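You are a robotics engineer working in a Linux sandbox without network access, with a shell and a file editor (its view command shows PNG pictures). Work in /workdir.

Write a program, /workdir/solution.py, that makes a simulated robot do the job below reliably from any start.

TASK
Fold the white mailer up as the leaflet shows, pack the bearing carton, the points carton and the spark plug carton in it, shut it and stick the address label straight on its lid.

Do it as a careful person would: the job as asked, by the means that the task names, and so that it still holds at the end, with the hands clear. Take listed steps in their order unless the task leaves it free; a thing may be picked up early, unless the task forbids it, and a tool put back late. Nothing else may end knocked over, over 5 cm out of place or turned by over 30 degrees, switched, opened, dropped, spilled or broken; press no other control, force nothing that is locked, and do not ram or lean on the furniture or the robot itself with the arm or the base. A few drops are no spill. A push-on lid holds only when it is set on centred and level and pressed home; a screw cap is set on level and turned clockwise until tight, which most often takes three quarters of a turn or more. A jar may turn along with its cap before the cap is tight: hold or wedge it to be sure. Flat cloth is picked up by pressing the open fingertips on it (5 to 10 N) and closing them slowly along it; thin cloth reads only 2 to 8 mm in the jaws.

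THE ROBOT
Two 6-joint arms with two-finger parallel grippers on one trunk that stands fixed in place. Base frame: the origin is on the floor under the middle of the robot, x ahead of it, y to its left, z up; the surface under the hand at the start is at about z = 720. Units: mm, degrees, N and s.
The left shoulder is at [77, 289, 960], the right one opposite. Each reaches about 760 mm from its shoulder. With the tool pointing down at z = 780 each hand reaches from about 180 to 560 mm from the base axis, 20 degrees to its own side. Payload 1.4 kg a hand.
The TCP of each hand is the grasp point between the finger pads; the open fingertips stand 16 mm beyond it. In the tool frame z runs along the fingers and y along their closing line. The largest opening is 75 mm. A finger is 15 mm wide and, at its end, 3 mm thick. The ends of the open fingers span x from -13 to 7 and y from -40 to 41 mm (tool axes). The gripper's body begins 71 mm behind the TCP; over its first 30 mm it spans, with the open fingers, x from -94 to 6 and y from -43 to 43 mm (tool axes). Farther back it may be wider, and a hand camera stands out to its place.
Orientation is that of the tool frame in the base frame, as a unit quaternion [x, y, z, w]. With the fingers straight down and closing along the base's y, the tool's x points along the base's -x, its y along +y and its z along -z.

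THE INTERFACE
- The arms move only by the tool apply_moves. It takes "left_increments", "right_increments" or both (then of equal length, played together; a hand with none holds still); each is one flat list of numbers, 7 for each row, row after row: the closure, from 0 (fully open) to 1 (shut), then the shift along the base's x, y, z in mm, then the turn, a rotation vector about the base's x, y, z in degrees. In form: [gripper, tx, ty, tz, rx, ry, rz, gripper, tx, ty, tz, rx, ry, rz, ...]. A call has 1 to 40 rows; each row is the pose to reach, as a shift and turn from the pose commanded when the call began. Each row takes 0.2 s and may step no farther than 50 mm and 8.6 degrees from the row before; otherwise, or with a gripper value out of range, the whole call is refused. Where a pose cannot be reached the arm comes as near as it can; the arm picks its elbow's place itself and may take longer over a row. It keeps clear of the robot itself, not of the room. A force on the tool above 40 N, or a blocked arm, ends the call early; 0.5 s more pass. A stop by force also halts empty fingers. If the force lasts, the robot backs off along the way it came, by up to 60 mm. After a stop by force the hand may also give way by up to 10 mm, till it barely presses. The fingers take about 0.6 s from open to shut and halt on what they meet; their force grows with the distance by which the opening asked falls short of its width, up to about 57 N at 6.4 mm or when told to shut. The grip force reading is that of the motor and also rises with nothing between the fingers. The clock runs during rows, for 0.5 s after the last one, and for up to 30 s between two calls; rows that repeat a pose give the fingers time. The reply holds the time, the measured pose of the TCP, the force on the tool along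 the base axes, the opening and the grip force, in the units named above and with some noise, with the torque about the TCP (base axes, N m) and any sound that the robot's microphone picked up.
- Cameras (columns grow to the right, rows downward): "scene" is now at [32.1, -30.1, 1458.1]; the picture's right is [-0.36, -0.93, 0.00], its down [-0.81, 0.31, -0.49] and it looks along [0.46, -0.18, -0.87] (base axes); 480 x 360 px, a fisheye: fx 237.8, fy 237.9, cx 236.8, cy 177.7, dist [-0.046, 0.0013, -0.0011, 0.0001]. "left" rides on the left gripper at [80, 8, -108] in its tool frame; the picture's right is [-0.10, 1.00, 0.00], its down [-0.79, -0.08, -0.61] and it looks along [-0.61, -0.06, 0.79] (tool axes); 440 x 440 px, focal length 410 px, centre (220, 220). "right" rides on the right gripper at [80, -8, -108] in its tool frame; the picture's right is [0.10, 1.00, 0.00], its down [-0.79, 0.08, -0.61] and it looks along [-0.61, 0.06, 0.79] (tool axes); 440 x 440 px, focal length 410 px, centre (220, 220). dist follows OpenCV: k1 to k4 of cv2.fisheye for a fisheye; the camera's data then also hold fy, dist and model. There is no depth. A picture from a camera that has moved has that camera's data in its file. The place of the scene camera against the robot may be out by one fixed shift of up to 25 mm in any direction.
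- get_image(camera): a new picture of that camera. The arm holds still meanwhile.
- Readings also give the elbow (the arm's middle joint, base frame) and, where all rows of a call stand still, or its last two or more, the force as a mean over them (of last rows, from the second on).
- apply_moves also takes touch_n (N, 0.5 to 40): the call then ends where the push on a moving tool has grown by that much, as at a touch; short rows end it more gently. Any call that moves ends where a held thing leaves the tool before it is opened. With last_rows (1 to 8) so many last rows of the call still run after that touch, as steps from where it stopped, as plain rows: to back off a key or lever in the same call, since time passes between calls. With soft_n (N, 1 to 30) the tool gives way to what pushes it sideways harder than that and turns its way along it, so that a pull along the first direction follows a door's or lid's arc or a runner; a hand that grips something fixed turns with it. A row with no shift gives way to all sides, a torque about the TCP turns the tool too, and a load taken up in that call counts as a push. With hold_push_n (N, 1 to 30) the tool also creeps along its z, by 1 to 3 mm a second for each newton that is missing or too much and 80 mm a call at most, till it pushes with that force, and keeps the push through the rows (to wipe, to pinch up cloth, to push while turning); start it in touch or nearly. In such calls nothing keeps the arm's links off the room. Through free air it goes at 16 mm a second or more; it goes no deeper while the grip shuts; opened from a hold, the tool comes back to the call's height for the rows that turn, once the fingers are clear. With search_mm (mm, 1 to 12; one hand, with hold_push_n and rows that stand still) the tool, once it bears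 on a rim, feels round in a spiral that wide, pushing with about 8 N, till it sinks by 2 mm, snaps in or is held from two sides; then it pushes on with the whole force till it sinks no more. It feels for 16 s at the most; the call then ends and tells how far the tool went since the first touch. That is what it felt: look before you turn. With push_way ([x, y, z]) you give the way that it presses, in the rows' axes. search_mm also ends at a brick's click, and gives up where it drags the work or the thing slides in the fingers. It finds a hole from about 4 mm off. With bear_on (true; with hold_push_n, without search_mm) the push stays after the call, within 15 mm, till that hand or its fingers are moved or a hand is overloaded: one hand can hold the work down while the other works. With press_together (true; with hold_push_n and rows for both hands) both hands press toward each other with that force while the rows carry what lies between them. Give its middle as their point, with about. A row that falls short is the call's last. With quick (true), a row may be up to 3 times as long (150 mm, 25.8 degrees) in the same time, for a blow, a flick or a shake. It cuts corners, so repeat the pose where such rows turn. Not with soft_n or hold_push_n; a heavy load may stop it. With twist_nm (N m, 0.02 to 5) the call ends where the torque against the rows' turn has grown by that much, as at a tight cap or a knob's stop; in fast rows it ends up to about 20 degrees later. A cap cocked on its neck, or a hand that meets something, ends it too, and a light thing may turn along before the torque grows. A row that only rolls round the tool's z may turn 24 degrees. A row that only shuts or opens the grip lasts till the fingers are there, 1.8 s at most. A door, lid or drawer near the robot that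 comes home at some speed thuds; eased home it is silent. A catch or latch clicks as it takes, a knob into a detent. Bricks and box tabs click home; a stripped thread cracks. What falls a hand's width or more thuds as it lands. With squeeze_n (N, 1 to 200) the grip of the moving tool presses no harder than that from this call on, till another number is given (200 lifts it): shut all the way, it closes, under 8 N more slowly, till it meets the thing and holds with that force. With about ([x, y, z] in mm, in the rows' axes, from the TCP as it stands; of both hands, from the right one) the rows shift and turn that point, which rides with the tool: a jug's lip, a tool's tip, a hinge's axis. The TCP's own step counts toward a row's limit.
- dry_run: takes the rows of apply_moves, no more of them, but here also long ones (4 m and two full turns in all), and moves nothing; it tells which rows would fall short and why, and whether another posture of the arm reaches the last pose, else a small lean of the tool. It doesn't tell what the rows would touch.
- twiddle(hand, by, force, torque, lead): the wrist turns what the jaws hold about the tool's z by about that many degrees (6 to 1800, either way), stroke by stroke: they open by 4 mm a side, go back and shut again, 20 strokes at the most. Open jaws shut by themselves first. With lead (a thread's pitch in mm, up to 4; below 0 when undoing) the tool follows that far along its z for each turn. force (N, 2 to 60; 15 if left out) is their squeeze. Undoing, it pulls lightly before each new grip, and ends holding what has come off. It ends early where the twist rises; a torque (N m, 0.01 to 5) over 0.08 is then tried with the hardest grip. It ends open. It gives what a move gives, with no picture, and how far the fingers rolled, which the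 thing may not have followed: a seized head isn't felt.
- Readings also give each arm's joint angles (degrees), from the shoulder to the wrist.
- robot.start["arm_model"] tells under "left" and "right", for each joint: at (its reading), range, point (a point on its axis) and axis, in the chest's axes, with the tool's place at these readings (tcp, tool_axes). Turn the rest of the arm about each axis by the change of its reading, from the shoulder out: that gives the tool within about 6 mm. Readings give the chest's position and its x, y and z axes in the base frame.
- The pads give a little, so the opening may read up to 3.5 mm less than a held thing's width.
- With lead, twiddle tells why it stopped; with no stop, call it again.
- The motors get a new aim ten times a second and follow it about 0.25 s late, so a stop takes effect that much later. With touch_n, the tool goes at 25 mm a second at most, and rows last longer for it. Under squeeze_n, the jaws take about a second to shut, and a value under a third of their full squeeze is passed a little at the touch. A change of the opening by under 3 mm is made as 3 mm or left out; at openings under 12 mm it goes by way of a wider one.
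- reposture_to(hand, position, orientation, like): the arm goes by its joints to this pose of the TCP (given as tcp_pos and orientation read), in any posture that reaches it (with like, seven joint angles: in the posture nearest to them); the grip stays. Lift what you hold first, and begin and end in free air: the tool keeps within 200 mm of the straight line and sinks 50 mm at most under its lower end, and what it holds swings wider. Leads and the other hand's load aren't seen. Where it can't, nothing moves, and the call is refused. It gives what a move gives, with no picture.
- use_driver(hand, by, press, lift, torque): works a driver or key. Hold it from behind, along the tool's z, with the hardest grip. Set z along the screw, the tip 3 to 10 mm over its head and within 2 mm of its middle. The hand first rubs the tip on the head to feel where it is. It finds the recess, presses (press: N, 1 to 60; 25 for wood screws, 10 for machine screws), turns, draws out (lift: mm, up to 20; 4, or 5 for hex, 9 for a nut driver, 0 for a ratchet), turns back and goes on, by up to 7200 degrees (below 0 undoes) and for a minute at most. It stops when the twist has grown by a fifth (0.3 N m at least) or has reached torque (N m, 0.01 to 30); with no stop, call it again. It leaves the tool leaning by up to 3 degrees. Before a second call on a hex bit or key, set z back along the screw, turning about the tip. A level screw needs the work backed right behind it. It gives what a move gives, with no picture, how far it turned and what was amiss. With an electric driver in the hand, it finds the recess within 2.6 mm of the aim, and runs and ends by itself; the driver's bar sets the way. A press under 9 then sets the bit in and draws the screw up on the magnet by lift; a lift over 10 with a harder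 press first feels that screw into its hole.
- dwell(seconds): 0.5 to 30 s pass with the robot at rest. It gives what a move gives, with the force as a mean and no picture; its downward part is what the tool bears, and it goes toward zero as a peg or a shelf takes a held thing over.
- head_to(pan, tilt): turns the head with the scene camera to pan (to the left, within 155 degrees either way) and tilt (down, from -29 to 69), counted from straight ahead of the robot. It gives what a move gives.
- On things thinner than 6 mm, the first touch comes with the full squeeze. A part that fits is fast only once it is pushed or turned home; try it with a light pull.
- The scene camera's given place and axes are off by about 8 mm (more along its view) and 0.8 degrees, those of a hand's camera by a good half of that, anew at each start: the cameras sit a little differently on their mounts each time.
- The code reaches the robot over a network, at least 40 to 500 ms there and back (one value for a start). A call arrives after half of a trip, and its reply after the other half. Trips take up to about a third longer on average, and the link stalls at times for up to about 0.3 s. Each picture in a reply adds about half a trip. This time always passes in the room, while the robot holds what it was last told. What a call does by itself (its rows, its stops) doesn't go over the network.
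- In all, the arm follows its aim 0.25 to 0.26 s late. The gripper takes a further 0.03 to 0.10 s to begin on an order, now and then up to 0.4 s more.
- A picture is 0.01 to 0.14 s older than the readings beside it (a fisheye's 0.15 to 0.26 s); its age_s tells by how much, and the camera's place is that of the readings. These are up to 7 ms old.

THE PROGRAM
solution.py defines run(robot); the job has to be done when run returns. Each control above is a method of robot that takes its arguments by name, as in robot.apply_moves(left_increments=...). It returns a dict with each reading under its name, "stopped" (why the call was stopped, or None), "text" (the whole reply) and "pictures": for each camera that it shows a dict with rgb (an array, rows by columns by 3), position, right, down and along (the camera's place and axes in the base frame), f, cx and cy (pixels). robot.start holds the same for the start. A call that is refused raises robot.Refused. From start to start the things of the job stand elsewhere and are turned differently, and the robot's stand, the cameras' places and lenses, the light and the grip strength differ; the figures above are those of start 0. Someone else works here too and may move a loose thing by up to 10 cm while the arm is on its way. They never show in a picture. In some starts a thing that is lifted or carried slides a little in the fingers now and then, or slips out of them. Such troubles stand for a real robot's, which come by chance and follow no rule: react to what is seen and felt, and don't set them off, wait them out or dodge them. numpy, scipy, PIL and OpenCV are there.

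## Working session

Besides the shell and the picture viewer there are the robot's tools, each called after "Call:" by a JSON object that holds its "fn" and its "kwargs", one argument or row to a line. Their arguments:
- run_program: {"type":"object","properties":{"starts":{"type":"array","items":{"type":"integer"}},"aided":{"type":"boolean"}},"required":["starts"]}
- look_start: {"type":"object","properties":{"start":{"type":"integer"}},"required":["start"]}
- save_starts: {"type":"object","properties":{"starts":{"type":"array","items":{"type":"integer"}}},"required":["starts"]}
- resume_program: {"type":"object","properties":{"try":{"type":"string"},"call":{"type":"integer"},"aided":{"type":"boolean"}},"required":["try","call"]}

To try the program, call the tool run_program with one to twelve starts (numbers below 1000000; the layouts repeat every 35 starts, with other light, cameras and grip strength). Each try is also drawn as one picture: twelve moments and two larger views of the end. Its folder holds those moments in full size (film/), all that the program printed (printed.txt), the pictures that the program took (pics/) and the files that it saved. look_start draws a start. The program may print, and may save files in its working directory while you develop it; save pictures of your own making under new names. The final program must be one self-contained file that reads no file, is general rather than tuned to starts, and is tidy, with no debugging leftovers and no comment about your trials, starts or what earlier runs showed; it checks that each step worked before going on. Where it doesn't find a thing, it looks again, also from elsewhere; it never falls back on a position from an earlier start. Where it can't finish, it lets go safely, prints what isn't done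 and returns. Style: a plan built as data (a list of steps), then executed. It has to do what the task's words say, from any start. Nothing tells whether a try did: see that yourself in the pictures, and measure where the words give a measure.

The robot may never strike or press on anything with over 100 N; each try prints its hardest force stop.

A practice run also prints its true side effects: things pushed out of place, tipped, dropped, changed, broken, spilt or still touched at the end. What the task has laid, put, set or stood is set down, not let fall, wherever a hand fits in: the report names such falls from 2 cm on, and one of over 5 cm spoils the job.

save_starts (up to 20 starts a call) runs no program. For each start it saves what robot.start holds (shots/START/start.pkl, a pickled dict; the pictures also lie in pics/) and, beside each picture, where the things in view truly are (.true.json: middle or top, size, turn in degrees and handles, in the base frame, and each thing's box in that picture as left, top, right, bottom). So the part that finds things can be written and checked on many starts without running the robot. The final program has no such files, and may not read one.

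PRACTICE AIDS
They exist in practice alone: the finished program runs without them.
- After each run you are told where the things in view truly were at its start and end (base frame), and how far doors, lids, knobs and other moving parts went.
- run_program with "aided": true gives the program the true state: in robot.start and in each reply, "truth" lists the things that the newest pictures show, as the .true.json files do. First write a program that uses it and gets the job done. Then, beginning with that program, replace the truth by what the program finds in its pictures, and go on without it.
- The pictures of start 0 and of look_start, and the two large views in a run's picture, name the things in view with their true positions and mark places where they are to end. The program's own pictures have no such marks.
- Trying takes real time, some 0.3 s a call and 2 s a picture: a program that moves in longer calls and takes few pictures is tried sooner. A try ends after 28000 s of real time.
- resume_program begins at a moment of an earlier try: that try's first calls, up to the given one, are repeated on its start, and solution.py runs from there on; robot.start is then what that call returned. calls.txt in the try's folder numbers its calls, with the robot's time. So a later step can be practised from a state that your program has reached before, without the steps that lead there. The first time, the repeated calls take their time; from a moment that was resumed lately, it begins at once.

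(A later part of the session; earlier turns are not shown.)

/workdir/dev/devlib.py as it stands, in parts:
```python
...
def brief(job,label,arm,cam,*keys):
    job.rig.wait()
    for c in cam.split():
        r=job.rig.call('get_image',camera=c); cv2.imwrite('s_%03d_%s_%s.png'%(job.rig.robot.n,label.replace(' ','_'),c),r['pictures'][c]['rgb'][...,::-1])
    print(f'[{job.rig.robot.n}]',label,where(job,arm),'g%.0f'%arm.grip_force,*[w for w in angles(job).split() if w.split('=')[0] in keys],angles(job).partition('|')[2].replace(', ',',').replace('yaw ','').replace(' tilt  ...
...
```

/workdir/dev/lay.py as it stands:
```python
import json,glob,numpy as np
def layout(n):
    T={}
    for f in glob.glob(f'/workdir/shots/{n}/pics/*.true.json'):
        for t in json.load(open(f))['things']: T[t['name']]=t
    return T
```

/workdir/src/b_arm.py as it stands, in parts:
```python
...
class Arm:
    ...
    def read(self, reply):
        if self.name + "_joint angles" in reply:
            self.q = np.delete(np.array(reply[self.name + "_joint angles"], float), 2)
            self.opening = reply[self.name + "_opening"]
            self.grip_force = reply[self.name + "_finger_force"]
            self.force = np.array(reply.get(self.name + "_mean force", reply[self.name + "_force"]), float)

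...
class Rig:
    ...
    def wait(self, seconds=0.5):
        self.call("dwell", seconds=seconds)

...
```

```bash
cd /workdir; ls src dev runs | head -150; wc -l src/*.py; cat src/g_lid.py
```

```text
dev:
ang.py
back1.py
back2_ears.py
build.sh
cam.py
devlib.py
ed.py
fit0.py
full.py
full1.py
holdscan.py
kfit.py
kin.py
lab1.py
label0.py
lay.py
lidscan.py
m.sh
mock.py
o.sh
off.py
pack0.py
plans.py
pose.py
queue.txt
region.py
scan.py
scan2.py
shape.py
sheet.py
side1.py
t.py
t1.py
times.py
why.py
x.py
x0.py
x1.py
x2.py
x3.py

runs:
002_start1
004_start19
005_start19
006_start18
006_start25
007_start18
008_start18
009_start18
010_start18
011_start18
012_start18
013_start18
014_start18
015_start18
016_start18
017_start18
018_start18
019_start18
020_start18
021_start18
022_start18
023_start18
024_start18
025_start18
026_start18
027_start18
028_start18
029_start18
030_start18
031_start18
032_start18
033_start18
034_start18
035_start18
036_start18
037_start18
038_start18
039_start18
040_start18
041_start18
042_start18
043_start18
044_start18
045_start18
046_start18
047_start18
048_start18
049_start18
050_start18
051_start18
052_start18
053_start18
054_start18
055_start18
056_start18
057_start18
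058_start18
059_start18
060_start18
061_start18
062_start18
063_start18
064_start18
065_start18
066_start18
067_start18
068_start18
069_start18
070_start18
071_start20
072_start20
073_start20
074_start20
075_start0
075_start14
075_start18
075_start27
076_start18
077_start18
078_start18
079_start0
079_start11
079_start14
079_start18
079_start20
079_start27
079_start3
079_start8
080_start8
081_start8
082_start8
083_start0
083_start14
083_start17
083_start18
083_start21
083_start6
084_start17
085_start17
086_start18
087_start18
088_start0
088_start14
088_start17
088_start21
088_start6
089_start21
   152 src/a_geom.py
   357 src/b_arm.py
    54 src/b_box.py
   349 src/c_see.py
    74 src/d_cal.py
   295 src/e_job.py
   269 src/e_place.py
   364 src/f_fold.py
   179 src/g_lid.py
   103 src/h_label.py
    91 src/k_plan.py
  2287 total
# ---------------------------------------------------------------- the lid

LID = 61.5                      # the height of the shut lid
TRAY = {**STANDING, **{side + part: angle for side in ("left ", "right ") for part, angle in (
    ("front ear", 90), ("back ear", 90), ("outer", 90), ("top", 80), ("inner", 100))}}


def hold_side(job, arm):
    """Holds the mailer by its side wall."""
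    jaws = lambda height=0: shift(-99.5, -26, 44 + height) @ heading(90, 45, 180)
    job.swing(arm, Way(jaws(70), 40))
    job.confirm()
    job.move(arm, jaws(70), jaws())
    job.rig.settle(arm)
    job.rig.grip(arm, 0, 26)
    job.move(arm, Way(push=(0, 0, -12)))
    job.confirm()

    def release():
        job.move(arm, SLACK)
        job.rig.grip(arm, 40)
        job.move(arm, jaws(70))
    return release


def at_flap(panel, lid, angle, point, slant, camera, tilt=0):
    """Jaws either side of a flap's plane, at a point of its crease's frame; they point at the crease, but for slant."""
    return crease(panel, {**TRAY, "lid": lid}) @ ry(-angle) @ shift(*point) @ ry(-tilt) @ tool(
        (0, 0, 0), (-cos(slant), sin(slant), 0), (camera * sin(slant), camera * cos(slant), 0))


def turn_flap(job, arm, panel, along, slant, moment, lids):
    """Turns the tuck or a wing in between the fingers, while the lid goes through the given angles."""
    def turned(a, share):
        lid = np.interp(a, (0, 105), lids)
        tip, hinge = at_flap(panel, lid, a, (26, along, 0), slant, 1), crease(panel, {**TRAY, "lid": lid})
        force = 0 * UP if "wing" in panel else rotate(rx(lid), BACK) * (moment + 4 * (lids[0] - lid)) / 120
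        torque = -hinge[:3, 1] * moment - np.cross(tip[:3, 3] - apply(hinge, (0, along, 0)), force)
        return Way(tip, 0, share * np.r_[force, torque])

    #@ nm=panel.replace('left',arm.name); K=('lid','tuck','Llidwing','Rlidwing','fW','bW'); base={**job.assume}; job.assume=base; TOUCH.add(nm)
    start = at_flap(panel, 0, lids[0], (26, along, 0), slant, 1)
    job.swing(arm, Way(start @ shift(z=-80), 50))
    job.move(arm, start)
    job.rig.settle(arm)
    job.move(arm, Way(turned(0, 0).tip, 20), speed=60)
    job.rig.grip(arm, 0)
    #@ brief(job,'pinched',arm,arm.name,*K); job.assume=lambda s:{**base,nm:105*s,'lid':np.interp(s,(0,1),lids)}
    job.follow(arm, *[turned(a, min(1, a / 30)) for a in steps(0, 105, 10)], most=3)
    job.rig.wait(8)
    #@ brief(job,'turned',arm,'scene',*K); job.assume=lambda s:{**base,nm:105-40*s,'lid':np.interp(105-40*s,(0,105),lids)}
    job.move(arm, *[turned(a, (a - 65) / 40) for a in steps(105, 65, 10)])
    #@ job.assume=job.assume(1)
    job.rig.grip(arm, 24)
    job.draw_back(arm, 70)
    #@ brief(job,'let go',arm,'',*K)


def flatten_wing(job, arm):
    """Squeezes a wing that has been turned in flat against the lid, so that it keeps more than a right angle."""
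    def beside(x, width):
        """One finger is just behind the lid, with its tip so far out from the wing's crease."""
        return at_flap("left wing", 0, 0, (x, -190, width / 2 - 5), 35, -1)

    def astride(x, width=44):
        return Way(beside(x, width), width, (np.interp(x, (-25, 0, 25, 35), (3.2, 4.5, 1.4, 0)), 0, 0))

    #@ nm=arm.name+' wing'; K=('lid','tuck','Llidwing','Rlidwing','LWtop','RWtop'); base={**job.assume}; job.assume=base; TOUCH.add(nm); lids=(0,0)
    job.swing(arm, Way(astride(50).tip @ shift(z=-35), 44))
    job.move(arm, astride(50))
    job.rig.settle(arm)
    #@ brief(job,'before',arm,arm.name,*K); job.assume=lambda s:{**base,nm:65+60*s*s,'lid':np.interp(s,(0,.67),lids)}
    job.follow(arm, *map(astride, steps(50, -25, 7)), most=6)
    #@ brief(job,'astride',arm,arm.name,*K); job.assume=None
    job.move(arm, astride(-25, 14), speed=30)
    job.rig.grip(arm, 0)
    job.move(arm, SLACK)
    job.rig.wait(10)
    #@ brief(job,'flat',arm,arm.name,*K)
    job.move(arm, Way(beside(-25, 72), 72), beside(40, 72), speed=50)
    #@ job.assume={**base,nm:103,'lid':lids[1]/2}; brief(job,'flap done',arm,'scene',*K)


def fold_wing(job, arm):
    #@ job.assume={**job.angles}; TOUCH.update([a+b for a in ('left ','right ') for b in ('outer','inner','top','front ear')])
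    release = hold_side(job, job.other(arm))
    if job.angles.get(arm.name + " wing", 0) < 45:
        turn_flap(job, arm, "left wing", -205, 33, 160, (0, 0))
        job.angles[arm.name + " wing"] = 65
    flatten_wing(job, arm)
    job.angles[arm.name + " wing"] = 103
    job.stand_off(arm)
    release()
    job.stand_off(job.other(arm))


def fold_tuck(job, arm):
    #@ job.assume={**job.angles}
    release = hold_side(job, job.other(arm))
    turn_flap(job, arm, "tuck", 65, -14, 280, (15, -28))
    job.angles["tuck"] = 58
    job.stand_off(arm)
    release()
    job.stand_off(job.other(arm))


def shut_lid(job, arm):
    """Brings the lid down with one finger on it, while the other keeps the tuck turned in."""
    def jaws(lid, point, tilt, slant, width, finger):
        T = at_flap("tuck", lid, 0, point, slant, 1, tilt)
        return T @ shift(0, -finger * np.sign(T[:3, 1] @ rotate(rx(lid), -BACK)) * width / 2, 0)

    def push(lid, along, onto):
        return rotate(crease("tuck", {**TRAY, "lid": lid}), (-along, 0, onto))

    def tucking(tuck):
        lid, tilt, slant, width, along, onto = between(tuck, (
            (58, -5, 12, -48, 58, 0, 0), (62, 5, 5, -46, 58, 1.5, 0.4), (70, 13, 0, -42, 58, 3, 0.2), (82, 15, -10, -38, 58, 4.3, 0),
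            (95, 14, -18, -35, 54, 5.5, -0.3), (113, 14, -26, -35, 48, 6.3, -0.8)))
        point = apply(ry(-tuck), (40, 20, -1.4))
        return Way(jaws(lid, point, tilt, slant, width, 1), width, push(lid, along, onto))

    def astride(lid, width, drift):
        along, onto = between(lid, ((14, 6, 1), (25, 5, 2.3), (45, 3, 2.6), (70, 1.6, 2.8)))
        return Way(shift(0, drift) @ jaws(lid, (-0.86 * width, 20, -1.4), -26, -35, width, -1), 0, push(lid, along, onto), loose=BACK)

    def pressing(lid, depth, width, drift):
        tilt = np.interp(lid, (70, 76, 90), (-26, -40, -57))
        return Way(shift(0, drift) @ jaws(lid, (-depth, 20, -1.4), tilt, -35, width, -1), width, push(lid, 0, 3.5), loose=BACK)

    #@ K=('lid','tuck','Llidwing','Rlidwing','fW','bW'); base={**TRAY,'tuck':58,'left wing':104,'right wing':104}; job.assume={**base,'lid':-5}; TOUCH.update(['lid','front','tuck'])
    job.swing(arm, Way(shift(-50, 0, 25) @ tucking(58).tip, 58))
    job.confirm()
    job.move(arm, shift(z=14) @ tucking(58).tip)
    job.rig.settle(arm)
    #@ brief(job,'before',arm,arm.name,*K)
    for tuck in (58, 60, 62, 66, *steps(66, 113, 6), 113):
        #@ job.assume={**base,'lid':np.interp(tuck,(58,62,70),(-5,5,14)),'tuck':tuck}
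        job.follow(arm, tucking(tuck), most=3)
        #@ brief(job,'t%d'%tuck,arm,arm.name*int(tuck in(62,113)),*K)
    job.rig.grip(arm, 0, 11)
    job.rig.wait()
    #@ brief(job,'squeezed',arm,arm.name,*K)
    drift = 0.0                     # the loose mailer bears little push from the front, so the hand gives way instead
    for lid in steps(14, 70, 8):
        #@ job.assume={**base,'lid':lid,'tuck':114}; arm.opening=40 if globals().get('MOCK') else arm.opening
        job.follow(arm, astride(lid, arm.opening, drift), most=3)
        miss = rotate(inv(job.frame), (arm.tip - arm.wanted)[:3, 3])
        drift += miss[1] - np.clip(miss[1], -4, 6)
        #@ brief(job,'a%d drift %.0f %s'%(lid,drift,miss.round()),arm,arm.name*int(lid>65),*K,wait=0); arm.opening=40 if globals().get('MOCK') else arm.opening
        if miss[2] > 22 or arm.opening < 14:
            raise Failed("the tuck doesn't go in")
    depth, width = 0.86 * arm.opening, arm.opening
    job.move(arm, Way(astride(70, width, drift).tip, width), speed=40, squeeze_n=200)
    for lid, width in ((72, width + 12), (74, 56), (78, 70), (82, 70), (86, 70), (90, 70)):
        #@ job.assume={**base,'lid':lid,'tuck':np.interp(lid,(70,90),(104,90))}
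        job.follow(arm, pressing(lid, np.interp(lid, (72, 82), (depth, 34)), width, drift), most=3, speed=50)
        #@ brief(job,'p%d'%lid,arm,arm.name*int(lid==78),*K)
    for force in (6, 9):
        job.move(arm, Way(push=(0, 0, -force)))
        #@ brief(job,'press',arm,'',*K)
    job.rig.wait(10)
    #@ brief(job,'home',arm,'',*K)
    job.move(arm, SLACK, shift(z=80) @ pressing(90, 34, width, drift).tip, speed=40)
    job.angles.update(lid=90, tuck=90)
    job.stand_off(arm)


def lid_is_shut(job, arm):
    """Looks at the lid from the side."""
    helper = job.other(arm)
    job.locate()
    job.swing(helper, Way(shift(-150, 0, 120) @ heading(0, 82, 0), OPEN))
    job.angles["lid"] = job.fit(job.look(helper), job.frame, ["lid"])[1]["lid"]
    #@ brief(job,'lid seen at %.0f'%job.angles['lid'],helper,helper.name,'lid','tuck','LWtop','RWtop')
    job.stand_off(helper)
    return job.angles["lid"] > 84
```

```bash
cd /workdir; cat dev/devlib.py; cat dev/build.sh dev/o.sh; grep CHECKP runs/093_start21/out.txt
```

```text
import pickle, os, sys, copyreg, time
REAL={}
import builtins
def print(*a,**k):
    if 'file' in k or globals().get('MOCK'): return builtins.print(*a,**k)
    with open('out.txt','a') as f: builtins.print(*a,file=f,**k)
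    if str(a[0]).startswith(('Trouble','GAVE','Not done','The mailer is')): builtins.print(*[str(x)[:200] for x in a])
np.set_printoptions(precision=1,suppress=True,linewidth=200)
class Spy:
    """dev wrapper: counts calls, keeps the newest truth"""
    def __init__(s,robot,n=0): s.r=robot; s.n=n; s.start=robot.start; s.Refused=robot.Refused; s.truth={t['name']:t for t in robot.start.get('truth',[])}; s.last=robot.start
    def __getattr__(s,k):
        def f(**a):
            t0=time.time(); r=getattr(s.r,k)(**a); s.n+=1; s.last=r; REAL[k]=REAL.get(k,0)+time.time()-t0
            s.truth={t['name']:t for t in r.get('truth',[])}
            for key in r:
                if 'sound' in key or 'hear' in key or 'short' in key or 'reach' in key: print('   [%d] %s: %s'%(s.n,key,r[key]))
            for line in r.get('text','').splitlines():
                if re.search('click|thud|heard|crack',line): print('   [%d] TEXT'%s.n,line[:200])
            if r.get('stopped'): print('   [%d] STOP'%s.n,r['stopped'])
            return r
        return f
def _arm(name,d):
    a=Arm.__new__(Arm); a.__dict__.update(d); return a
class P(pickle.Pickler):
    def persistent_id(s,o):
        if isinstance(o,Spy): return 'spy'
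        if isinstance(o,(type,type(_arm))) and globals().get(o.__name__) is o: return 'cls:'+o.__name__
    def reducer_override(s,o):
        if globals().get(type(o).__name__) is type(o) and not isinstance(o,(type,Spy)): return copyreg._reconstructor,(type(o),object,None),o.__dict__
        return NotImplemented
def save(job,name):
    spy=job.rig.robot; job.assume=None
    with open(f'ck_{name}.pkl','wb') as f: P(f).dump((job,spy.n))
    print('CHECKPOINT',name,'call',spy.n)
def restore(robot,run,name):
    spy=Spy(robot)
    class U(pickle.Unpickler):
        def persistent_load(s,pid): return spy if pid=='spy' else globals()[pid[4:]]
    job,spy.n=U(open(f'/workdir/runs/{run}/ck_{name}.pkl','rb')).load()
    for a in job.arms: a.push=np.r_[a.push,np.zeros(6-len(a.push))]; a.extra=getattr(a,'extra',np.zeros(3)); a.adrift=getattr(a,'adrift',False)
    JOBS[:]=[job]
    return job
JOBS=[]
AB={'left':'L','right':'R','front':'f','back':'b','outer':'out','inner':'in','wall':'W','ear':'E','lid':'lid','wing':'wing','top':'top','tuck':'tuck','flap':''}
def angles(job):
    T=job.rig.robot.truth; s=' '.join(''.join(AB[w] for w in n.split()[2:])+'=%d'%round(t['now']) for n,t in sorted(T.items()) if 'now' in t)
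    m=T.get('white mailer')
    return s+(' | %s yaw %.0f tilt %s'%([int(v) for v in m['centre']],m['yaw'],m['tilt']) if m else '')
def where(job,arm): return '%s %s F%s w%.0f'%(arm.name[0],apply(inv(job.frame),arm.tip[:3,3]),rotate(inv(job.frame),arm.force),arm.opening)
def show(job,label,*cams):
    job.rig.wait()
    for c in cams:
        r=job.rig.call('get_image',camera=c); cv2.imwrite('s_%03d_%s_%s.png'%(job.rig.robot.n,label.replace(' ','_'),c),r['pictures'][c]['rgb'][...,::-1])
    print(f'[{job.rig.robot.n}]',label,*[where(job,a) for a in job.arms if a.tip[2,3]<915 or abs(a.tip[1,3])<400],'|',angles(job))
def brief(job,label,arm,cam,*keys):
    job.rig.wait()
    for c in cam.split():
        r=job.rig.call('get_image',camera=c); cv2.imwrite('s_%03d_%s_%s.png'%(job.rig.robot.n,label.replace(' ','_'),c),r['pictures'][c]['rgb'][...,::-1])
    print(f'[{job.rig.robot.n}]',label,where(job,arm),'g%.0f'%arm.grip_force,*[w for w in angles(job).split() if w.split('=')[0] in keys],angles(job).partition('|')[2].replace(', ',',').replace('yaw ','').replace(' tilt 0','') if keys else '')
_wait=Rig.wait
def _logged(s,seconds=0.5):
    _wait(s,seconds)
    if isinstance(s.robot,Spy):
        with open('log.txt','a') as f:
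            for a in s.arms: print(a.side,*a.aim,*a.q,*a.force,*s.robot.last[a.name+'_wrist_torque'],file=f)
Rig.wait=_logged
import re
def dry(job,arm,tips):
    origin=chain(arm.side,arm.aim)[0]; flat=[]
    for T in tips:
        T=T@inv(TIP); flat+=[1-arm.width/OPEN,*(T[:3,3]-origin[:3,3]),*rotvec(T@inv(origin))]
    return job.rig.robot.dry_run(**{arm.name+'_increments':[float(v) for v in flat]})
def finger(T,toward,width):
    return T@shift(0,-np.sign(T[:3,1]@toward)*(width/2+2),0)
def seen_tip(job,arm):
    v=job.look(arm); f,info,share=match_blank(v,job.frame,6)
    return inv(f)@arm.tip_at(arm.q),share
def now(job,name): return job.rig.robot.truth.get('white mailer '+name,{}).get('now',np.nan)
def quick_carry(job,arm,src,dst,width,z=6):
    rig=job.rig; best=None
    for k in (0,90,180,270):
        for lean in (0,15,30,40):
            G=rz(k)@tool((0,0,z+5*sin(lean)),(sin(lean),0,-cos(lean)),(-1,0,0)); room=min(arm.solve(P@shift(z=h)@G)[1] for P in (src,dst) for h in (0,80))-lean/3
            if best is None or room>best[0]: best=room,G
    G=best[1]; rig.swing({arm:src@shift(z=90)@G}); rig.move({arm:[Way(src@shift(z=30)@G,width=75)]}); rig.settle(arm); rig.move({arm:[src@G]},60)
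    rig.send({arm:[(arm.aim,0)]},squeeze_n=8); rig.move({arm:[src@shift(z=60)@G,dst@shift(z=60)@G,dst@shift(z=10)@G]}); rig.move({arm:[dst@G]},30); rig.send({arm:[(arm.aim,75)]},squeeze_n=200); rig.move({arm:[dst@shift(z=90)@G]})
def true_frame(job):
    t=job.rig.robot.truth.get('white mailer')
    if t and not globals().get('MOCK'): job.frame=on_table(t['centre'][0],t['centre'][1],t['yaw'])
    return job.frame
def ori(az,el,roll): return rz(az)@ry(90+el)@rz(180+roll)
_rmove=Rig.move
def _lmove(s,paths,speed=120.0,**o):
    _rmove(s,paths,speed,**o)
    if isinstance(s.robot,Spy) and not globals().get('MOCK'):
        with open('moves.txt','a') as f:
            B=JOBS[0].frame if JOBS and JOBS[0].frame is not None else np.eye(4)
            print(s.robot.n,*['%s want%s miss%s push%s w%.0f g%.0f dq%s'%(a.name[0],apply(inv(B),a.wanted[:3,3]).round(),rotate(inv(B),(a.tip-a.wanted)[:3,3]).round(),rotate(inv(B),a.push[:3]),a.opening,a.grip_force,(a.aim-a.q).round()) for a in paths],file=f)
Rig.move=_lmove
NOTE=[]; LEANS=[]; LOADS=[]
def log_view(job,view,name):
    if globals().get('MOCK'): return
    spy=job.rig.robot; p=spy.last['pictures'][name]
    pickle.dump(dict(picture=p,pose=view.pose,free=np.packbits(view.free>0),truth=spy.truth,frame=job.frame,angles=job.angles),open('v_%04d_%s.pkl'%(spy.n,name),'wb'))
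def short(n): return ''.join(AB[w] for w in n.split())
def true_angles(job):
    out={}
    for n,t in job.rig.robot.truth.items():
        if 'now' in t: out[' '.join(w for w in n.split()[2:] if w not in('wall','flap') and not(w=='lid' and 'lid ' in n))]=t['now']
    return out
def log_locate(job,frame,angles,share,unsure):
    t=job.rig.robot.truth.get('white mailer'); A=true_angles(job)
    print('[%d] at'%job.rig.robot.n,frame[:2,3].round(),'%.1f'%yaw_of(frame),'share %.2f'%share,'err %s'%np.r_[frame[:2,3]-t['centre'][:2],wrap(yaw_of(frame)-t['yaw'])] if t else '',
          *['%s=%.0f%s'%(short(n),a,'/%.0f'%A[n] if n in A else '') for n,a in angles.items() if n in unsure or abs(a-A.get(n,a))>6])
def log_map(job,view):
    im=np.dstack([view.plan(view.rgb[...,k]) for k in (2,1,0)]).astype(np.uint8); im[job.clutter,2]=255; im[job.table&~grown(job.table,-1)]=(255,0,255)
    for c in job.cartons: cv2.polylines(im,[cell(laid(c.frame,rectangle(*c.size[:2]))).round().astype(np.int32)],True,(0,255,0))
    cv2.imwrite('map_%d.png'%job.rig.robot.n,im.transpose(1,0,2)[::-1,::-1])
    for n,f in [(c.name,c.frame) for c in job.cartons]+[('address label',job.label)]:
        t=job.rig.robot.truth.get(n); print('   ',n,f[:2,3].round(),round(yaw_of(f)),t and np.r_[f[:2,3]-t['centre'][:2],(yaw_of(f)-t['yaw']+45)%90-45])
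STRICT=True
def play(robot,first=0,last=99,source=None):
    """dev driver: steps first..last, a checkpoint after each"""
    job=restore(robot,*source) if source else Job(Spy(robot)); JOBS[:]=[job]; job.assume={}
    cs=job.cartons; job.cartons=job.all=getattr(job,'all',list(cs)); plan=make_plan(job); job.cartons=cs
    for k,step in list(enumerate(plan))[first:last+1]:
        print('==',k,step.title,time.strftime('%H:%M:%S'),{a:round(b) for a,b in REAL.items()},'cpu %.0f'%time.process_time()); REAL.clear(); LEANS.clear(); LOADS.clear(); job.assume=dict(job.angles)
        ok=carry_out(job,step)
        if LEANS: print('   lean',max(LEANS,key=lambda l:l[1]))
        if LOADS: print('   load',max(LOADS,key=lambda l:l[1]))
        if not ok: print('GAVE UP',step.title); show(job,'failed','scene','left','right'); return job
        save(job,'s%d'%k)
    return job

def auto(robot):
    """the checkpoint whose time matches this resumed start"""
    import glob
    t=robot.start['t']; best=None
    if t<0.5: return None,0
    for f in sorted(glob.glob('/workdir/runs/*/out.txt')):
        d=os.path.dirname(f)
        if not os.path.exists(d+'/calls.txt') or not glob.glob(d+'/ck_*'): continue
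        T={int(l.split()[0]):float(l.split()[1]) for l in open(d+'/calls.txt') if l[0].isdigit()}
        for name,n in re.findall(r'CHECKPOINT (\S+) call (\d+)',open(f).read()):
            if int(n) in T and (best is None or abs(T[int(n)]-t)<=best[0]): best=abs(T[int(n)]-t),os.path.basename(d),name
    print('RESUMED',best)
    return best[1:],int(re.search(r'\d+',best[2]).group())+1
def popped(default=None):
    import fcntl
    with open('/workdir/dev/queue.txt','r+') as f:
        fcntl.flock(f,fcntl.LOCK_EX); L=f.read().splitlines(); f.seek(0); f.truncate(); f.write('\n'.join(L[1:]))
    print('PARAMS',L[:1]); return eval(L[0]) if L else default
X={}
def go(robot,last=99,count=None):
    source,first=auto(robot)
    return play(robot,first,last if count is None else first+count-1,source)
#!/bin/bash
cd /workdir; cat src/*.py dev/devlib.py dev/shape.py $1 | sed -E 's/^( *)#@ /\1/' > solution.py; python3 -m py_compile solution.py
#!/bin/bash
# o.sh run start firststep [laststep]
awk -v a=$3 -v b=${4:-99} '/^== /{k=$2} k>=a && k<=b' /workdir/runs/$1_start$2/out.txt | grep -v -E "^CHECK|^   (load|lean|prise lean)" | sed -E 's/ [0-9:]{8} \{.*//; s/np.float[0-9]*//g; s/  +/ /g; s/\[ /[/g; s/\. / /g; s/\.\]/]/g' | cut -c1-${W:-170}
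CHECKPOINT s16 call 1161
CHECKPOINT s17 call 1250
CHECKPOINT s18 call 1305
```

```bash
cd /workdir; python3 - <<'E'
import re
s=open('dev/devlib.py').read()
s=s.replace("def brief(job,label,arm,cam,*keys):\n    job.rig.wait()\n","def brief(job,label,arm,cam,*keys,wait=1):\n    if wait: job.rig.wait()\n")
open('dev/devlib.py','w').write(s)
E
cat dev/x.py; dev/build.sh dev/x.py; V=1 timeout 500 python3 -u dev/mock.py 21 19 20 2>&1 | tail -40 | cut -c1-200
```

```text
def run(robot):
    go(robot)
#### layout 21 [(416, 20, -90), (415, 30, -88), (389, 90, -88), (440, 0, -90)]
  == 19 shut the lid
Traceback (most recent call last):
  File "/workdir/dev/mock.py", line 96, in <module>
    try: step.do(job); os.environ.get('L') and print('  load',k,step.title,[max([l[1:] for l in LOADS if l[0]==n],default=0) for n in ('left','right')])
         ~~~~~~~^^^^^
  File "solution.py", line 2212, in do
    self.action(job, *self.arguments)
    ~~~~~~~~~~~^^^^^^^^^^^^^^^^^^^^^^
  File "solution.py", line 2064, in shut_lid
    brief(job,'a%d drift %.0f %s'%(lid,drift,miss.round()),arm,arm.name*int(lid>65),*K,wait=0); arm.opening=40 if globals().get('MOCK') else arm.opening
    ~~~~~^^^^^^^^^^^^^^^^^^^^^^^^^^^^^^^^^^^^^^^^^^^^^^^^^^^^^^^^^^^^^^^^^^^^^^^^^^^^^^^^^^^^^
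TypeError: <lambda>() got an unexpected keyword argument 'wait'
```

```bash
cd /workdir; cat src/b_arm.py src/b_box.py
```

```text
# ---------------------------------------------------------------- arms

JOINT_RANGE = np.array([[-148, 173], [-88, 118], [28, 175], [-88, 88], [2, 178], [-118, 118]], float)
FRICTION = np.array([0.28, 1.08, 0.68, 0.6, 0.62, 0.62])     # how far each joint trails its aim
STIFFNESS = np.array([80.0, 80.0, 80.0, 10.0, 10.0, 10.0])   # N m / rad
YIELD = 0.6                                                  # the share of the sag that a push causes too
OPEN = 75.0
TIP = shift(1, 0, 16)                                        # between the fingertips, from the TCP
FLANGE = shift(166.3, 0, -44) @ ry(90)
MOST_LEAN = 25.0                                             # off a wanted pose that is out of reach
HAND = ((1, 2, 11, 6), (-2, 3, 0, 10), (-8, 6, -15, 16), (-14, 13, -38, 21), (-48, 13, -46, 20),     # x, y, z, radius
        (-14, 28, -71, 27), (-44, 28, -71, 27), (-75, 28, -71, 27), (-44, 0, -105, 33), (-44, 0, -135, 33), (-44, 0, -170, 36),
        (10, 0, -123, 11), (32, 0, -123, 11), (54, 0, -123, 11), (88, 8, -118, 21))

# What an arm's readings are off by, and how far that may be: joint zeros, sag under the arm's own
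# weight, the place and lean of its foot, and the seat of its camera.
ZERO, SAG, FOOT, MOUNT, GEAR = slice(0, 6), slice(6, 12), slice(12, 18), slice(18, 24), slice(24, 30)
ARM_MEAN = np.r_[np.zeros(6), 0, 0.07, 0.15, 1.0, 2.0, 0.5, np.zeros(4), -1.0, 0, np.zeros(12)]
ARM_SPREAD = np.r_[1.5, 1.5, 1.5, 3, 3, 3, 0.01, 0.05, 0.15, 0.5, 0.8, 0.5, 8, 5, 4, 0.5, 0.6, 0.01,
                   6, 4, 8, 0.6, 0.6, 0.6, 0.4, 0.2, 0.3, 0.3, 0.5, 0.1]


def chain(side, q):
    """The TCP's pose, and a point on each joint's axis and that axis, for the joint angles q."""
    links = ((shift(60, 300 * side, 960), 2, -side, q[0]), (shift(20), 1, 1, q[1]),
             (shift(z=264), 1, 1, q[2] - 90), (shift(245, 0, 60), 1, 1, q[3]),
             (shift(74), 2, side, q[4] - 90), (np.eye(4), 0, -side, q[5]))
    T, points, axes = np.eye(4), [], []
    for link, axis, sign, angle in links:
        T = T @ link @ turn(axis, sign * angle)
        points.append(T[:3, 3])
        axes.append(sign * T[:3, axis])
    return T @ FLANGE, np.array(points), np.array(axes)


def joints_for(side, T):
    """The joint angles for a TCP pose, and the room left to the nearest limit (below 0: out of reach)."""
    wrist = apply(T, [-44, 0, -166.3]) - [60, 300 * side, 960]
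    swing = np.degrees(np.arctan2(wrist[1], wrist[0]))
    z, wrist = rotate(rz(-swing), [T[:3, 2], wrist])
    q5 = 90 + side * np.degrees(np.arcsin(np.clip(z[1], -1, 1)))
    pitch = wrap(np.degrees(np.arctan2(-z[2], z[0])) - 90) + 90
    x, y = wrist[0] - 20 - 74 * cos(pitch), wrist[2] + 74 * sin(pitch)
    upper, fore, span = 264.0, np.hypot(245, 60), np.hypot(x, y)
    bend = np.arccos(np.clip((span ** 2 - upper ** 2 - fore ** 2) / (2 * upper * fore), -1, 1))
    q2 = np.degrees(np.arctan2(x, y) - np.arctan2(fore * np.sin(bend), upper + fore * np.cos(bend)))
    q3 = np.degrees(bend + np.arctan2(60, 245))
    roll = inv(rz(swing) @ ry(pitch) @ rz(side * (q5 - 90))) @ T @ ry(-90)
    q = np.array([-side * swing, q2, q3, pitch - q2 - q3 + 90, q5,
                  -side * np.degrees(np.arctan2(roll[2, 1], roll[1, 1]))])
    return q, min((q - JOINT_RANGE[:, 0]).min(), (JOINT_RANGE[:, 1] - q).min(), upper + fore - span)


def off_deck(side, q):
    """The room that the wrist and the camera have to the deck that stands out from the robot's trunk."""
    (x, _, z), (cx, _, cz) = apply(chain(side, q)[0], [(-44, 0, -166.3), (95, 0, -118)])
    return np.array([max(x - 205, z - 975), max(cx - 176, cz - 920, 790 - cz)]) / 2


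def pose_of(position, *axes):
    T = shift(*position)
    u, _, v = np.linalg.svd(np.array(axes, float).T)
    T[:3, :3] = u @ v
    return T


class Arm:
    """One arm: its readings, what it was last told, and where its fingertips truly are."""

    def __init__(self, name, reply):
        self.name, self.side = name, 1 if name == "left" else -1
        self.errors = ARM_MEAN.copy()
        self.read(reply)
        picture = reply["pictures"][name]
        self.lens = inv(chain(self.side, self.q)[0]) @ pose_of(
            picture["position"], picture["right"], picture["down"], picture["along"])
        self.aim = self.q.copy()        # the joint angles last commanded
        self.lead = np.zeros(6)         # the part of the aim that overcomes the joints' friction
        self.goal = self.q.copy()       # the readings wanted
        self.push = np.zeros(6)         # the force and the torque (N mm) wanted at the fingertips
        self.extra = np.zeros(3)        # the part of that force that keeps them on their path
        self.width = self.opening
        self.adrift = False             # whether a row that fell short has left the aim unsure

    def read(self, reply):
        if self.name + "_joint angles" in reply:
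            self.q = np.delete(np.array(reply[self.name + "_joint angles"], float), 2)
            self.opening = reply[self.name + "_opening"]
            self.grip_force = reply[self.name + "_finger_force"]
            self.force = np.array(reply.get(self.name + "_mean force", reply[self.name + "_force"]), float)

    def bent(self, q, errors):
        """How far the links stand from the readings q."""
        T, points, axes = chain(self.side, q)
        weights = ((8.0, apply(T, [-35, 0, -120]), 6), (10.0, (points[2] + points[3]) / 2, 3), (5.0, points[3], 3))
        load = sum((np.arange(6) < reach) * (axes * np.cross(at - points, -newtons * UP)).sum(1)
                   for newtons, at, reach in weights) / 1000
        return errors[ZERO] + errors[SAG] * load + errors[GEAR] * (q - [30, 25, 90, 50, 90, 0]) / 60

    def foot(self, errors):
        shoulder = shift(60, 300 * self.side, 960)
        return shoulder @ nudge(errors[FOOT]) @ inv(shoulder)

    def tcp(self, q, errors):
        return self.foot(errors) @ chain(self.side, q + self.bent(q, errors))[0]

    def camera(self, q, errors):
        return self.tcp(q, errors) @ self.lens @ nudge(errors[MOUNT])

    def tip_at(self, q):
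        return self.tcp(q, self.errors) @ TIP

    @property
    def tip(self):
        torque = np.radians(self.aim - self.lead - self.q) * STIFFNESS
        return self.tip_at(self.q - YIELD * self.errors[SAG] * torque)

    @property
    def wanted(self):
        return self.tip_at(self.goal)

    def exact(self, tip):
        """The readings at which the fingertips truly have this pose, and the room left to the limits and the trunk."""
        true, room = joints_for(self.side, inv(self.foot(self.errors)) @ tip @ inv(TIP))
        q = true - self.bent(true - self.errors[ZERO], self.errors)
        q = true - self.bent(q, self.errors)
        return q, min(room, (q - JOINT_RANGE[:, 0]).min(), (JOINT_RANGE[:, 1] - q).min(), *off_deck(self.side, q))

    def room(self, *tips):
        return min(self.exact(tip)[1] for tip in tips)

    def solve(self, tip, push=np.zeros(6)):
        """The readings that bring the fingertips to this pose or, with the least lean, to its place."""
        q, room = self.exact(tip)
        give = self.give(q, push)
        low, high = JOINT_RANGE[:, 0] + 3 - np.minimum(give, 0), JOINT_RANGE[:, 1] - 3 - np.maximum(give, 0)
        on_deck = lambda q: np.minimum(off_deck(self.side, q + give) - 3, 0)
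        if room > 3 and (low < q).all() and (q < high).all() and not on_deck(q).any():
            return q

        def misses(q):
            T = self.tip_at(q)
            return np.r_[(T - tip)[:3, 3], 0.15 * rotvec(T @ inv(tip)), on_deck(q)]

        fit = least_squares(misses, np.clip(q, low + 0.1, high - 0.1), bounds=(low, high), ftol=1e-3, max_nfev=15)
        if np.linalg.norm(fit.fun) > 0.15 * MOST_LEAN:
            raise Failed("the %s hand can't reach %s" % (self.name, tip[:3, 3].round()))
        #@ LEANS.append((self.name,np.linalg.norm(fit.fun)/0.15))
        return fit.x

    def body(self, q, width):
        """Balls that cover the arm and its hand: their middles and radii."""
        T, points, axes = chain(self.side, q + self.bent(q, self.errors))
        hand = np.array([(x, y * s + width / 2 * s * (z > -60), z, r) for x, y, z, r in HAND for s in (-1, 1)])
        fore = points[3] - points[2]
        crook = points[2] + 0.057 * fore + 0.231 * np.cross(fore, axes[2])
        links = [np.linspace((*a, r), (*b, r), count) for a, b, r, count in (
            (points[1], points[2], 42, 8), (crook, points[3], 38, 9), (points[3], points[4], 38, 3),
            (points[4], points[4] + 66 * self.side * axes[4], 38, 3))]
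        balls = np.vstack([np.c_[apply(T, hand[:, :3]), hand[:, 3]], *links])
        return apply(self.foot(self.errors), balls[:, :3]), balls[:, 3]

    def give(self, q, push):
        """How far the joints' aim has to lie beyond q for the fingertips to push with this force and torque."""
        T, points, axes = chain(self.side, q)
        torque = (axes * (np.cross((T @ TIP)[:3, 3] - points, push[:3]) + push[3:])).sum(1) / 1000
        return np.degrees(torque / STIFFNESS) + YIELD * self.errors[SAG] * torque

    def stride(self, begin, end):
        return gap(chain(self.side, begin)[0], chain(self.side, end)[0])

    def increments(self, rows):
        """Rows of (joint aims, opening) as apply_moves takes them."""
        origin, flat = chain(self.side, self.aim)[0], []
        for aim, width in rows:
            T = chain(self.side, aim)[0]
            flat += [1 - width / OPEN, *(T[:3, 3] - origin[:3, 3]), *rotvec(T @ inv(origin))]
        return [float(v) for v in flat]

    def fall_short(self, before, report):
        """A row that is out of reach leaves the aim on the way to it from the row before. Gives the distance left."""
        missing = np.array(re.search(r"short by ([\d.]+) mm and ([\d.]+)", report).groups(), float)
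        share = missing @ (1, 3) / max(np.dot(self.stride(before, self.aim), (1, 3)), 1e-6)
        self.aim, self.adrift = self.aim + min(share, 1) * (before - self.aim), True
        return missing @ (1, 3)

    def softness(self):
        """How far the fingertips give way, in mm for each newton, as a 3 x 3 matrix."""
        return np.array([self.tip_at(self.goal + self.give(self.goal, push))[:3, 3] - self.wanted[:3, 3]
                         for push in np.eye(6)[:3]]).T


class Way:
    """A stretch of one hand's motion: where it ends, and its opening and push there.

    Along the direction loose, Rig.follow lets the push alone rule.
    """

    def __init__(self, tip=None, width=None, push=None, joints=None, loose=(0, 0, 0)):
        self.tip, self.width, self.joints, self.loose = tip, width, joints, np.array(loose, float)
        self.push = None if push is None else np.r_[push, np.zeros(6 - len(push))]

    def placed(self, frame, side):
        """This Way, given in frame, in the base frame; for side -1 its mirror image."""
        T = frame @ np.diag([side, 1, 1, 1])
        tip = None if self.tip is None else T @ self.tip @ np.diag([1, side, 1, 1])
        push = None if self.push is None else np.r_[rotate(T, self.push[:3]), side * rotate(T, self.push[3:])]
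        return Way(tip, self.width, push, self.joints, rotate(T, self.loose))


def as_way(step):
    return step if isinstance(step, Way) else Way(step)


SLACK = Way(push=(0, 0, 0))


class Rig:
    """The robot's two arms, moved so that the true fingertips follow given paths."""

    def __init__(self, robot):
        self.robot = robot
        self.left, self.right = Arm("left", robot.start), Arm("right", robot.start)
        self.arms = (self.left, self.right)
        self.heard, self.calls = "", 0

    def call(self, control, **arguments):
        self.calls += 1
        reply = getattr(self.robot, control)(**arguments)
        for arm in self.arms:
            arm.read(reply)
        self.heard += str(reply.get("heard") or "")
        return reply

    def wait(self, seconds=0.5):
        self.call("dwell", seconds=seconds)

    def send(self, aims, **options):
        """Plays rows of (joint aims, opening) for one or both arms."""
        arms, rows = list(aims), list(zip(*aims.values()))
        while rows:
            played = [(0, [(arm.aim, arm.width) for arm in arms])]          # each with the count of rows done by then
            for number, row in enumerate(rows):
                last = played[-1][1]
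                size = max(max(np.divide(arm.stride(a[0], b[0]), (45, 7.5))) for arm, a, b in zip(arms, last, row))
                played += [(number + (s == 1), [(a[0] + s * (b[0] - a[0]), b[1]) for a, b in zip(last, row)])
                           for s in np.linspace(0, 1, int(size) + 2)[1:]]
            played = played[:41]
            reply = self.call("apply_moves", **options, **{
                arm.name + "_increments": arm.increments([row[k] for _, row in played[1:]]) for k, arm in enumerate(arms)})
            short = {arm: reply[key] for arm in arms for key in reply if key.startswith(arm.name + " hand out of reach")}
            ended = re.search(r"row (\d+)", reply["stopped"] or "".join(short.values()))
            played = played[:1 + int(ended.group(1))] if ended else played
            for arm, end in zip(arms, played[-1][1]):
                arm.aim, arm.width = end
            if reply["stopped"]:
                #@ print('   stop dev',*[(a.name[0],a.aim-a.q,np.round(gap(a.tip_at(a.aim),a.tip_at(a.q))),a.q.round()) for a in arms])
                self.resume(arms)
                if "left the tool" not in reply["stopped"]:
                    raise Failed("a move was cut short: " + reply["stopped"])
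            elif short and max([arm.fall_short(played[-2][1][arms.index(arm)][0], text) for arm, text in short.items()]) > 22:
                raise Failed("a pose is out of reach: " + "; ".join(short.values()))
            rows = rows[min(played[-1][0], len(rows) - 1) if reply["stopped"] else max(played[-1][0], bool(short)):]

    def anchor(self, arm):
        """Gives a free hand its pose outright, so that its aim is sure again."""
        T = chain(arm.side, arm.goal)[0]
        self.call("reposture_to", hand=arm.name, position=T[:3, 3].tolist(), like=np.insert(arm.goal, 2, 0).tolist(),
                  orientation=Rotation.from_matrix(T[:3, :3]).as_quat().tolist())
        arm.aim, arm.lead, arm.adrift = arm.goal, np.zeros(6), False

    def resume(self, moving):
        """A stop makes both arms slack; the one that stood still takes up its push again."""
        held = {arm: [(arm.aim, arm.width)] for arm in self.arms if arm not in moving}
        for arm in self.arms:
            arm.aim, arm.adrift = arm.q.copy(), False
        if held:
            self.send(held)

    def grip(self, arm, width, squeeze=200):
        self.send({arm: [(arm.aim, width)]}, squeeze_n=squeeze)

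    def move(self, paths, speed=120.0, **options):
        """Moves one or both hands through lists of Ways, stretch by stretch in step."""
        paths = {arm: list(map(as_way, ways)) for arm, ways in paths.items()}
        aims = {arm: [] for arm in paths}
        state = {arm: (arm.goal, arm.width, arm.push, arm.lead) for arm in paths}
        for k in range(max(map(len, paths.values()))):
            ways = {arm: ways[k] if k < len(ways) else Way() for arm, ways in paths.items()}
            count = max(self.rows_for(arm, state[arm], way, speed) for arm, way in ways.items())
            for arm, way in ways.items():
                q0, width0, push0, lead = state[arm]
                width = width0 if way.width is None else way.width
                push = push0 if way.push is None else way.push
                q, begin = q0, arm.tip_at(q0)
                for s in np.arange(1, count + 1) / count:
                    last, pushing = q, push0 + s * (push - push0)
                    if way.joints is not None:
                        q = q0 + s * (way.joints - q0)
                    else:
                        q = arm.solve(begin if way.tip is None else blend(begin, way.tip, s), pushing)
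                    lead, give = np.clip(lead + 12 * (q - last), -FRICTION, FRICTION), arm.give(q, pushing)
                    #@ LOADS.append((arm.name,round(np.abs(give[3:]).max(),1),round(np.abs(give[:3]).max(),1)))
                    aims[arm].append((q + lead + give, width0 + s * (width - width0)))
                state[arm] = q, width, push, lead
        for arm in paths:
            arm.goal, _, arm.push, arm.lead = state[arm]
            arm.extra = arm.extra * arm.push.any()
        self.send(aims, **options)

    def follow(self, paths, most=6.0, speed=80.0, **options):
        """As move, but with up to so many newtons more, where the work holds the fingertips off their path."""
        for k in range(max(map(len, paths.values()))):
            step = {}
            for arm, ways in paths.items():
                way = as_way(ways[min(k, len(ways) - 1)])
                firm = np.eye(3) - np.outer(way.loose, way.loose)
                extra = firm @ (arm.extra + 0.8 * np.linalg.solve(
                    firm @ arm.softness() @ firm + np.eye(3), (arm.wanted - arm.tip)[:3, 3]))
                arm.extra = extra * min(1.0, most / max(np.linalg.norm(extra), 1e-6))
                step[arm] = [Way(way.tip, way.width, np.r_[arm.extra, 0, 0, 0] + (0 if way.push is None else way.push))]
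            self.move(step, speed, **options)

    @staticmethod
    def rows_for(arm, state, way, speed):
        q0, width, push, _ = state
        begin = arm.tip_at(q0)
        end = way.tip if way.tip is not None else begin if way.joints is None else arm.tip_at(way.joints)
        distance, angle = gap(begin, end)
        swing = np.abs(arm.exact(end)[0] - q0).max()
        rows = max(distance / (0.2 * speed), max(angle, swing) / min(0.05 * speed, 5.0))
        if way.joints is not None:
            rows = max(rows, np.abs(way.joints - q0)[:3].sum() / (0.025 * speed))
        if way.width is not None:
            rows = max(rows, abs(way.width - width) / (0.4 * speed))
        if way.push is not None:
            rows = max(rows, np.linalg.norm((way.push - push) / [2, 2, 2, 150, 150, 150]))
        return max(1, int(np.ceil(rows)))

    def settle(self, *arms, within=0.8, tries=4):
        """Trims the aim of free hands till the readings are the wanted ones."""
        for _ in range(tries):
            self.wait()
            aims = {}
            for arm in arms:
                distance, angle = gap(arm.tip, arm.wanted)
                if distance > within or angle > within:
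                    miss = arm.goal - arm.q
                    onward = np.sign(miss) == np.sign(arm.lead)
                    trimmed = np.where(onward, arm.lead + miss, np.sign(miss) * 0.85 * FRICTION)
                    arm.lead = np.where(np.abs(miss) > 0.12, np.clip(trimmed, -3, 3), arm.lead)
                    aims[arm] = [(arm.goal + arm.lead + arm.give(arm.goal, arm.push), arm.width)]
            if not aims:
                return
            self.send(aims)


# ---------------------------------------------------------------- the mailer

def mirrored(half):
    return list(half) + [(-x, y) for x, y in half[::-1] if x]


def flipped(outline, sx=1, sy=1):
    return [(sx * x, sy * y) for x, y in outline[::sx * sy]]


def list_panels():
    """Each panel of the flat blank: its parent, a point of its crease, the way it runs from there, its outline."""
    panels = {
        "floor": (None, None, None, mirrored([(103.3, -61.5), (103.3, 61.5)])),
        "front": ("floor", (0, -61.5), (0, -1), mirrored(
            [(0, -111.5), (4, -112.3), (7.2, -114.5), (9.3, -118), (10, -122.3), (99.8, -122.3), (99.8, -61.5)])),
        "back": ("floor", (0, 61.5), (0, 1), mirrored([(99.8, 61.5), (99.8, 122.4)])),
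        "lid": ("back", (0, 122.4), (0, 1), mirrored([(92, 122.4), (92, 242.4)])),
        "tuck": ("lid", (0, 242.4), (0, 1), mirrored(
            [(87.8, 242.4), (87.8, 277), (86.3, 283.5), (82, 290), (76, 294.8), (68, 297.3)]))}
    ear = [(99.8, 64.3), (153.7, 64.3), (157.6, 68), (157.6, 104.2), (133, 118.4), (99.8, 120.7)]
    for side, s in (("left", -1), ("right", 1)):
        for name, parent, x, outline in (
                ("front ear", "front", 99.8, flipped(ear, 1, -1)), ("back ear", "back", 99.8, ear),
                ("outer", "floor", 103.3, [(103.3, -63.3), (164.3, -63.3), (164.3, 63.3), (103.3, 63.3)]),
                ("top", side + " outer", 164.3, [(164.3, -59), (171.1, -59), (171.1, 59), (164.3, 59)]),
                ("inner", side + " top", 171.1, [(171.1, -59), (230.3, -56), (230.3, 56), (171.1, 59)]),
                ("wing", "lid", 92, [(92, 123.5), (97, 123.5), (101, 126.7), (109, 130.6), (115.3, 135.3), (121.7, 141.5),
                                     (133.6, 157), (144.2, 176), (144.2, 217.7), (92, 235.8)])):
            panels[side + " " + name] = parent, (s * x, 0), (s, 0), flipped(outline, s)
    return panels


PANELS = list_panels()


def flat_crease(name):
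    """A frame on a panel's crease in the flat blank: x runs out along the panel, z to the mailer's inside."""
    _, point, way, _ = PANELS[name]
    return shift(*point, CARD / 2) @ rz(np.degrees(np.arctan2(way[1], way[0])))


def folded(name, angles):
    """The pose that takes a panel's points from the flat blank to their place with the creases at these angles."""
    if PANELS[name][0] is None:
        return np.eye(4)
    return crease(name, angles) @ ry(-angles.get(name, 0.0)) @ inv(flat_crease(name))


def crease(name, angles):
    """Where that frame of a panel's crease is with the other creases at these angles."""
    return folded(PANELS[name][0], angles) @ flat_crease(name)
```

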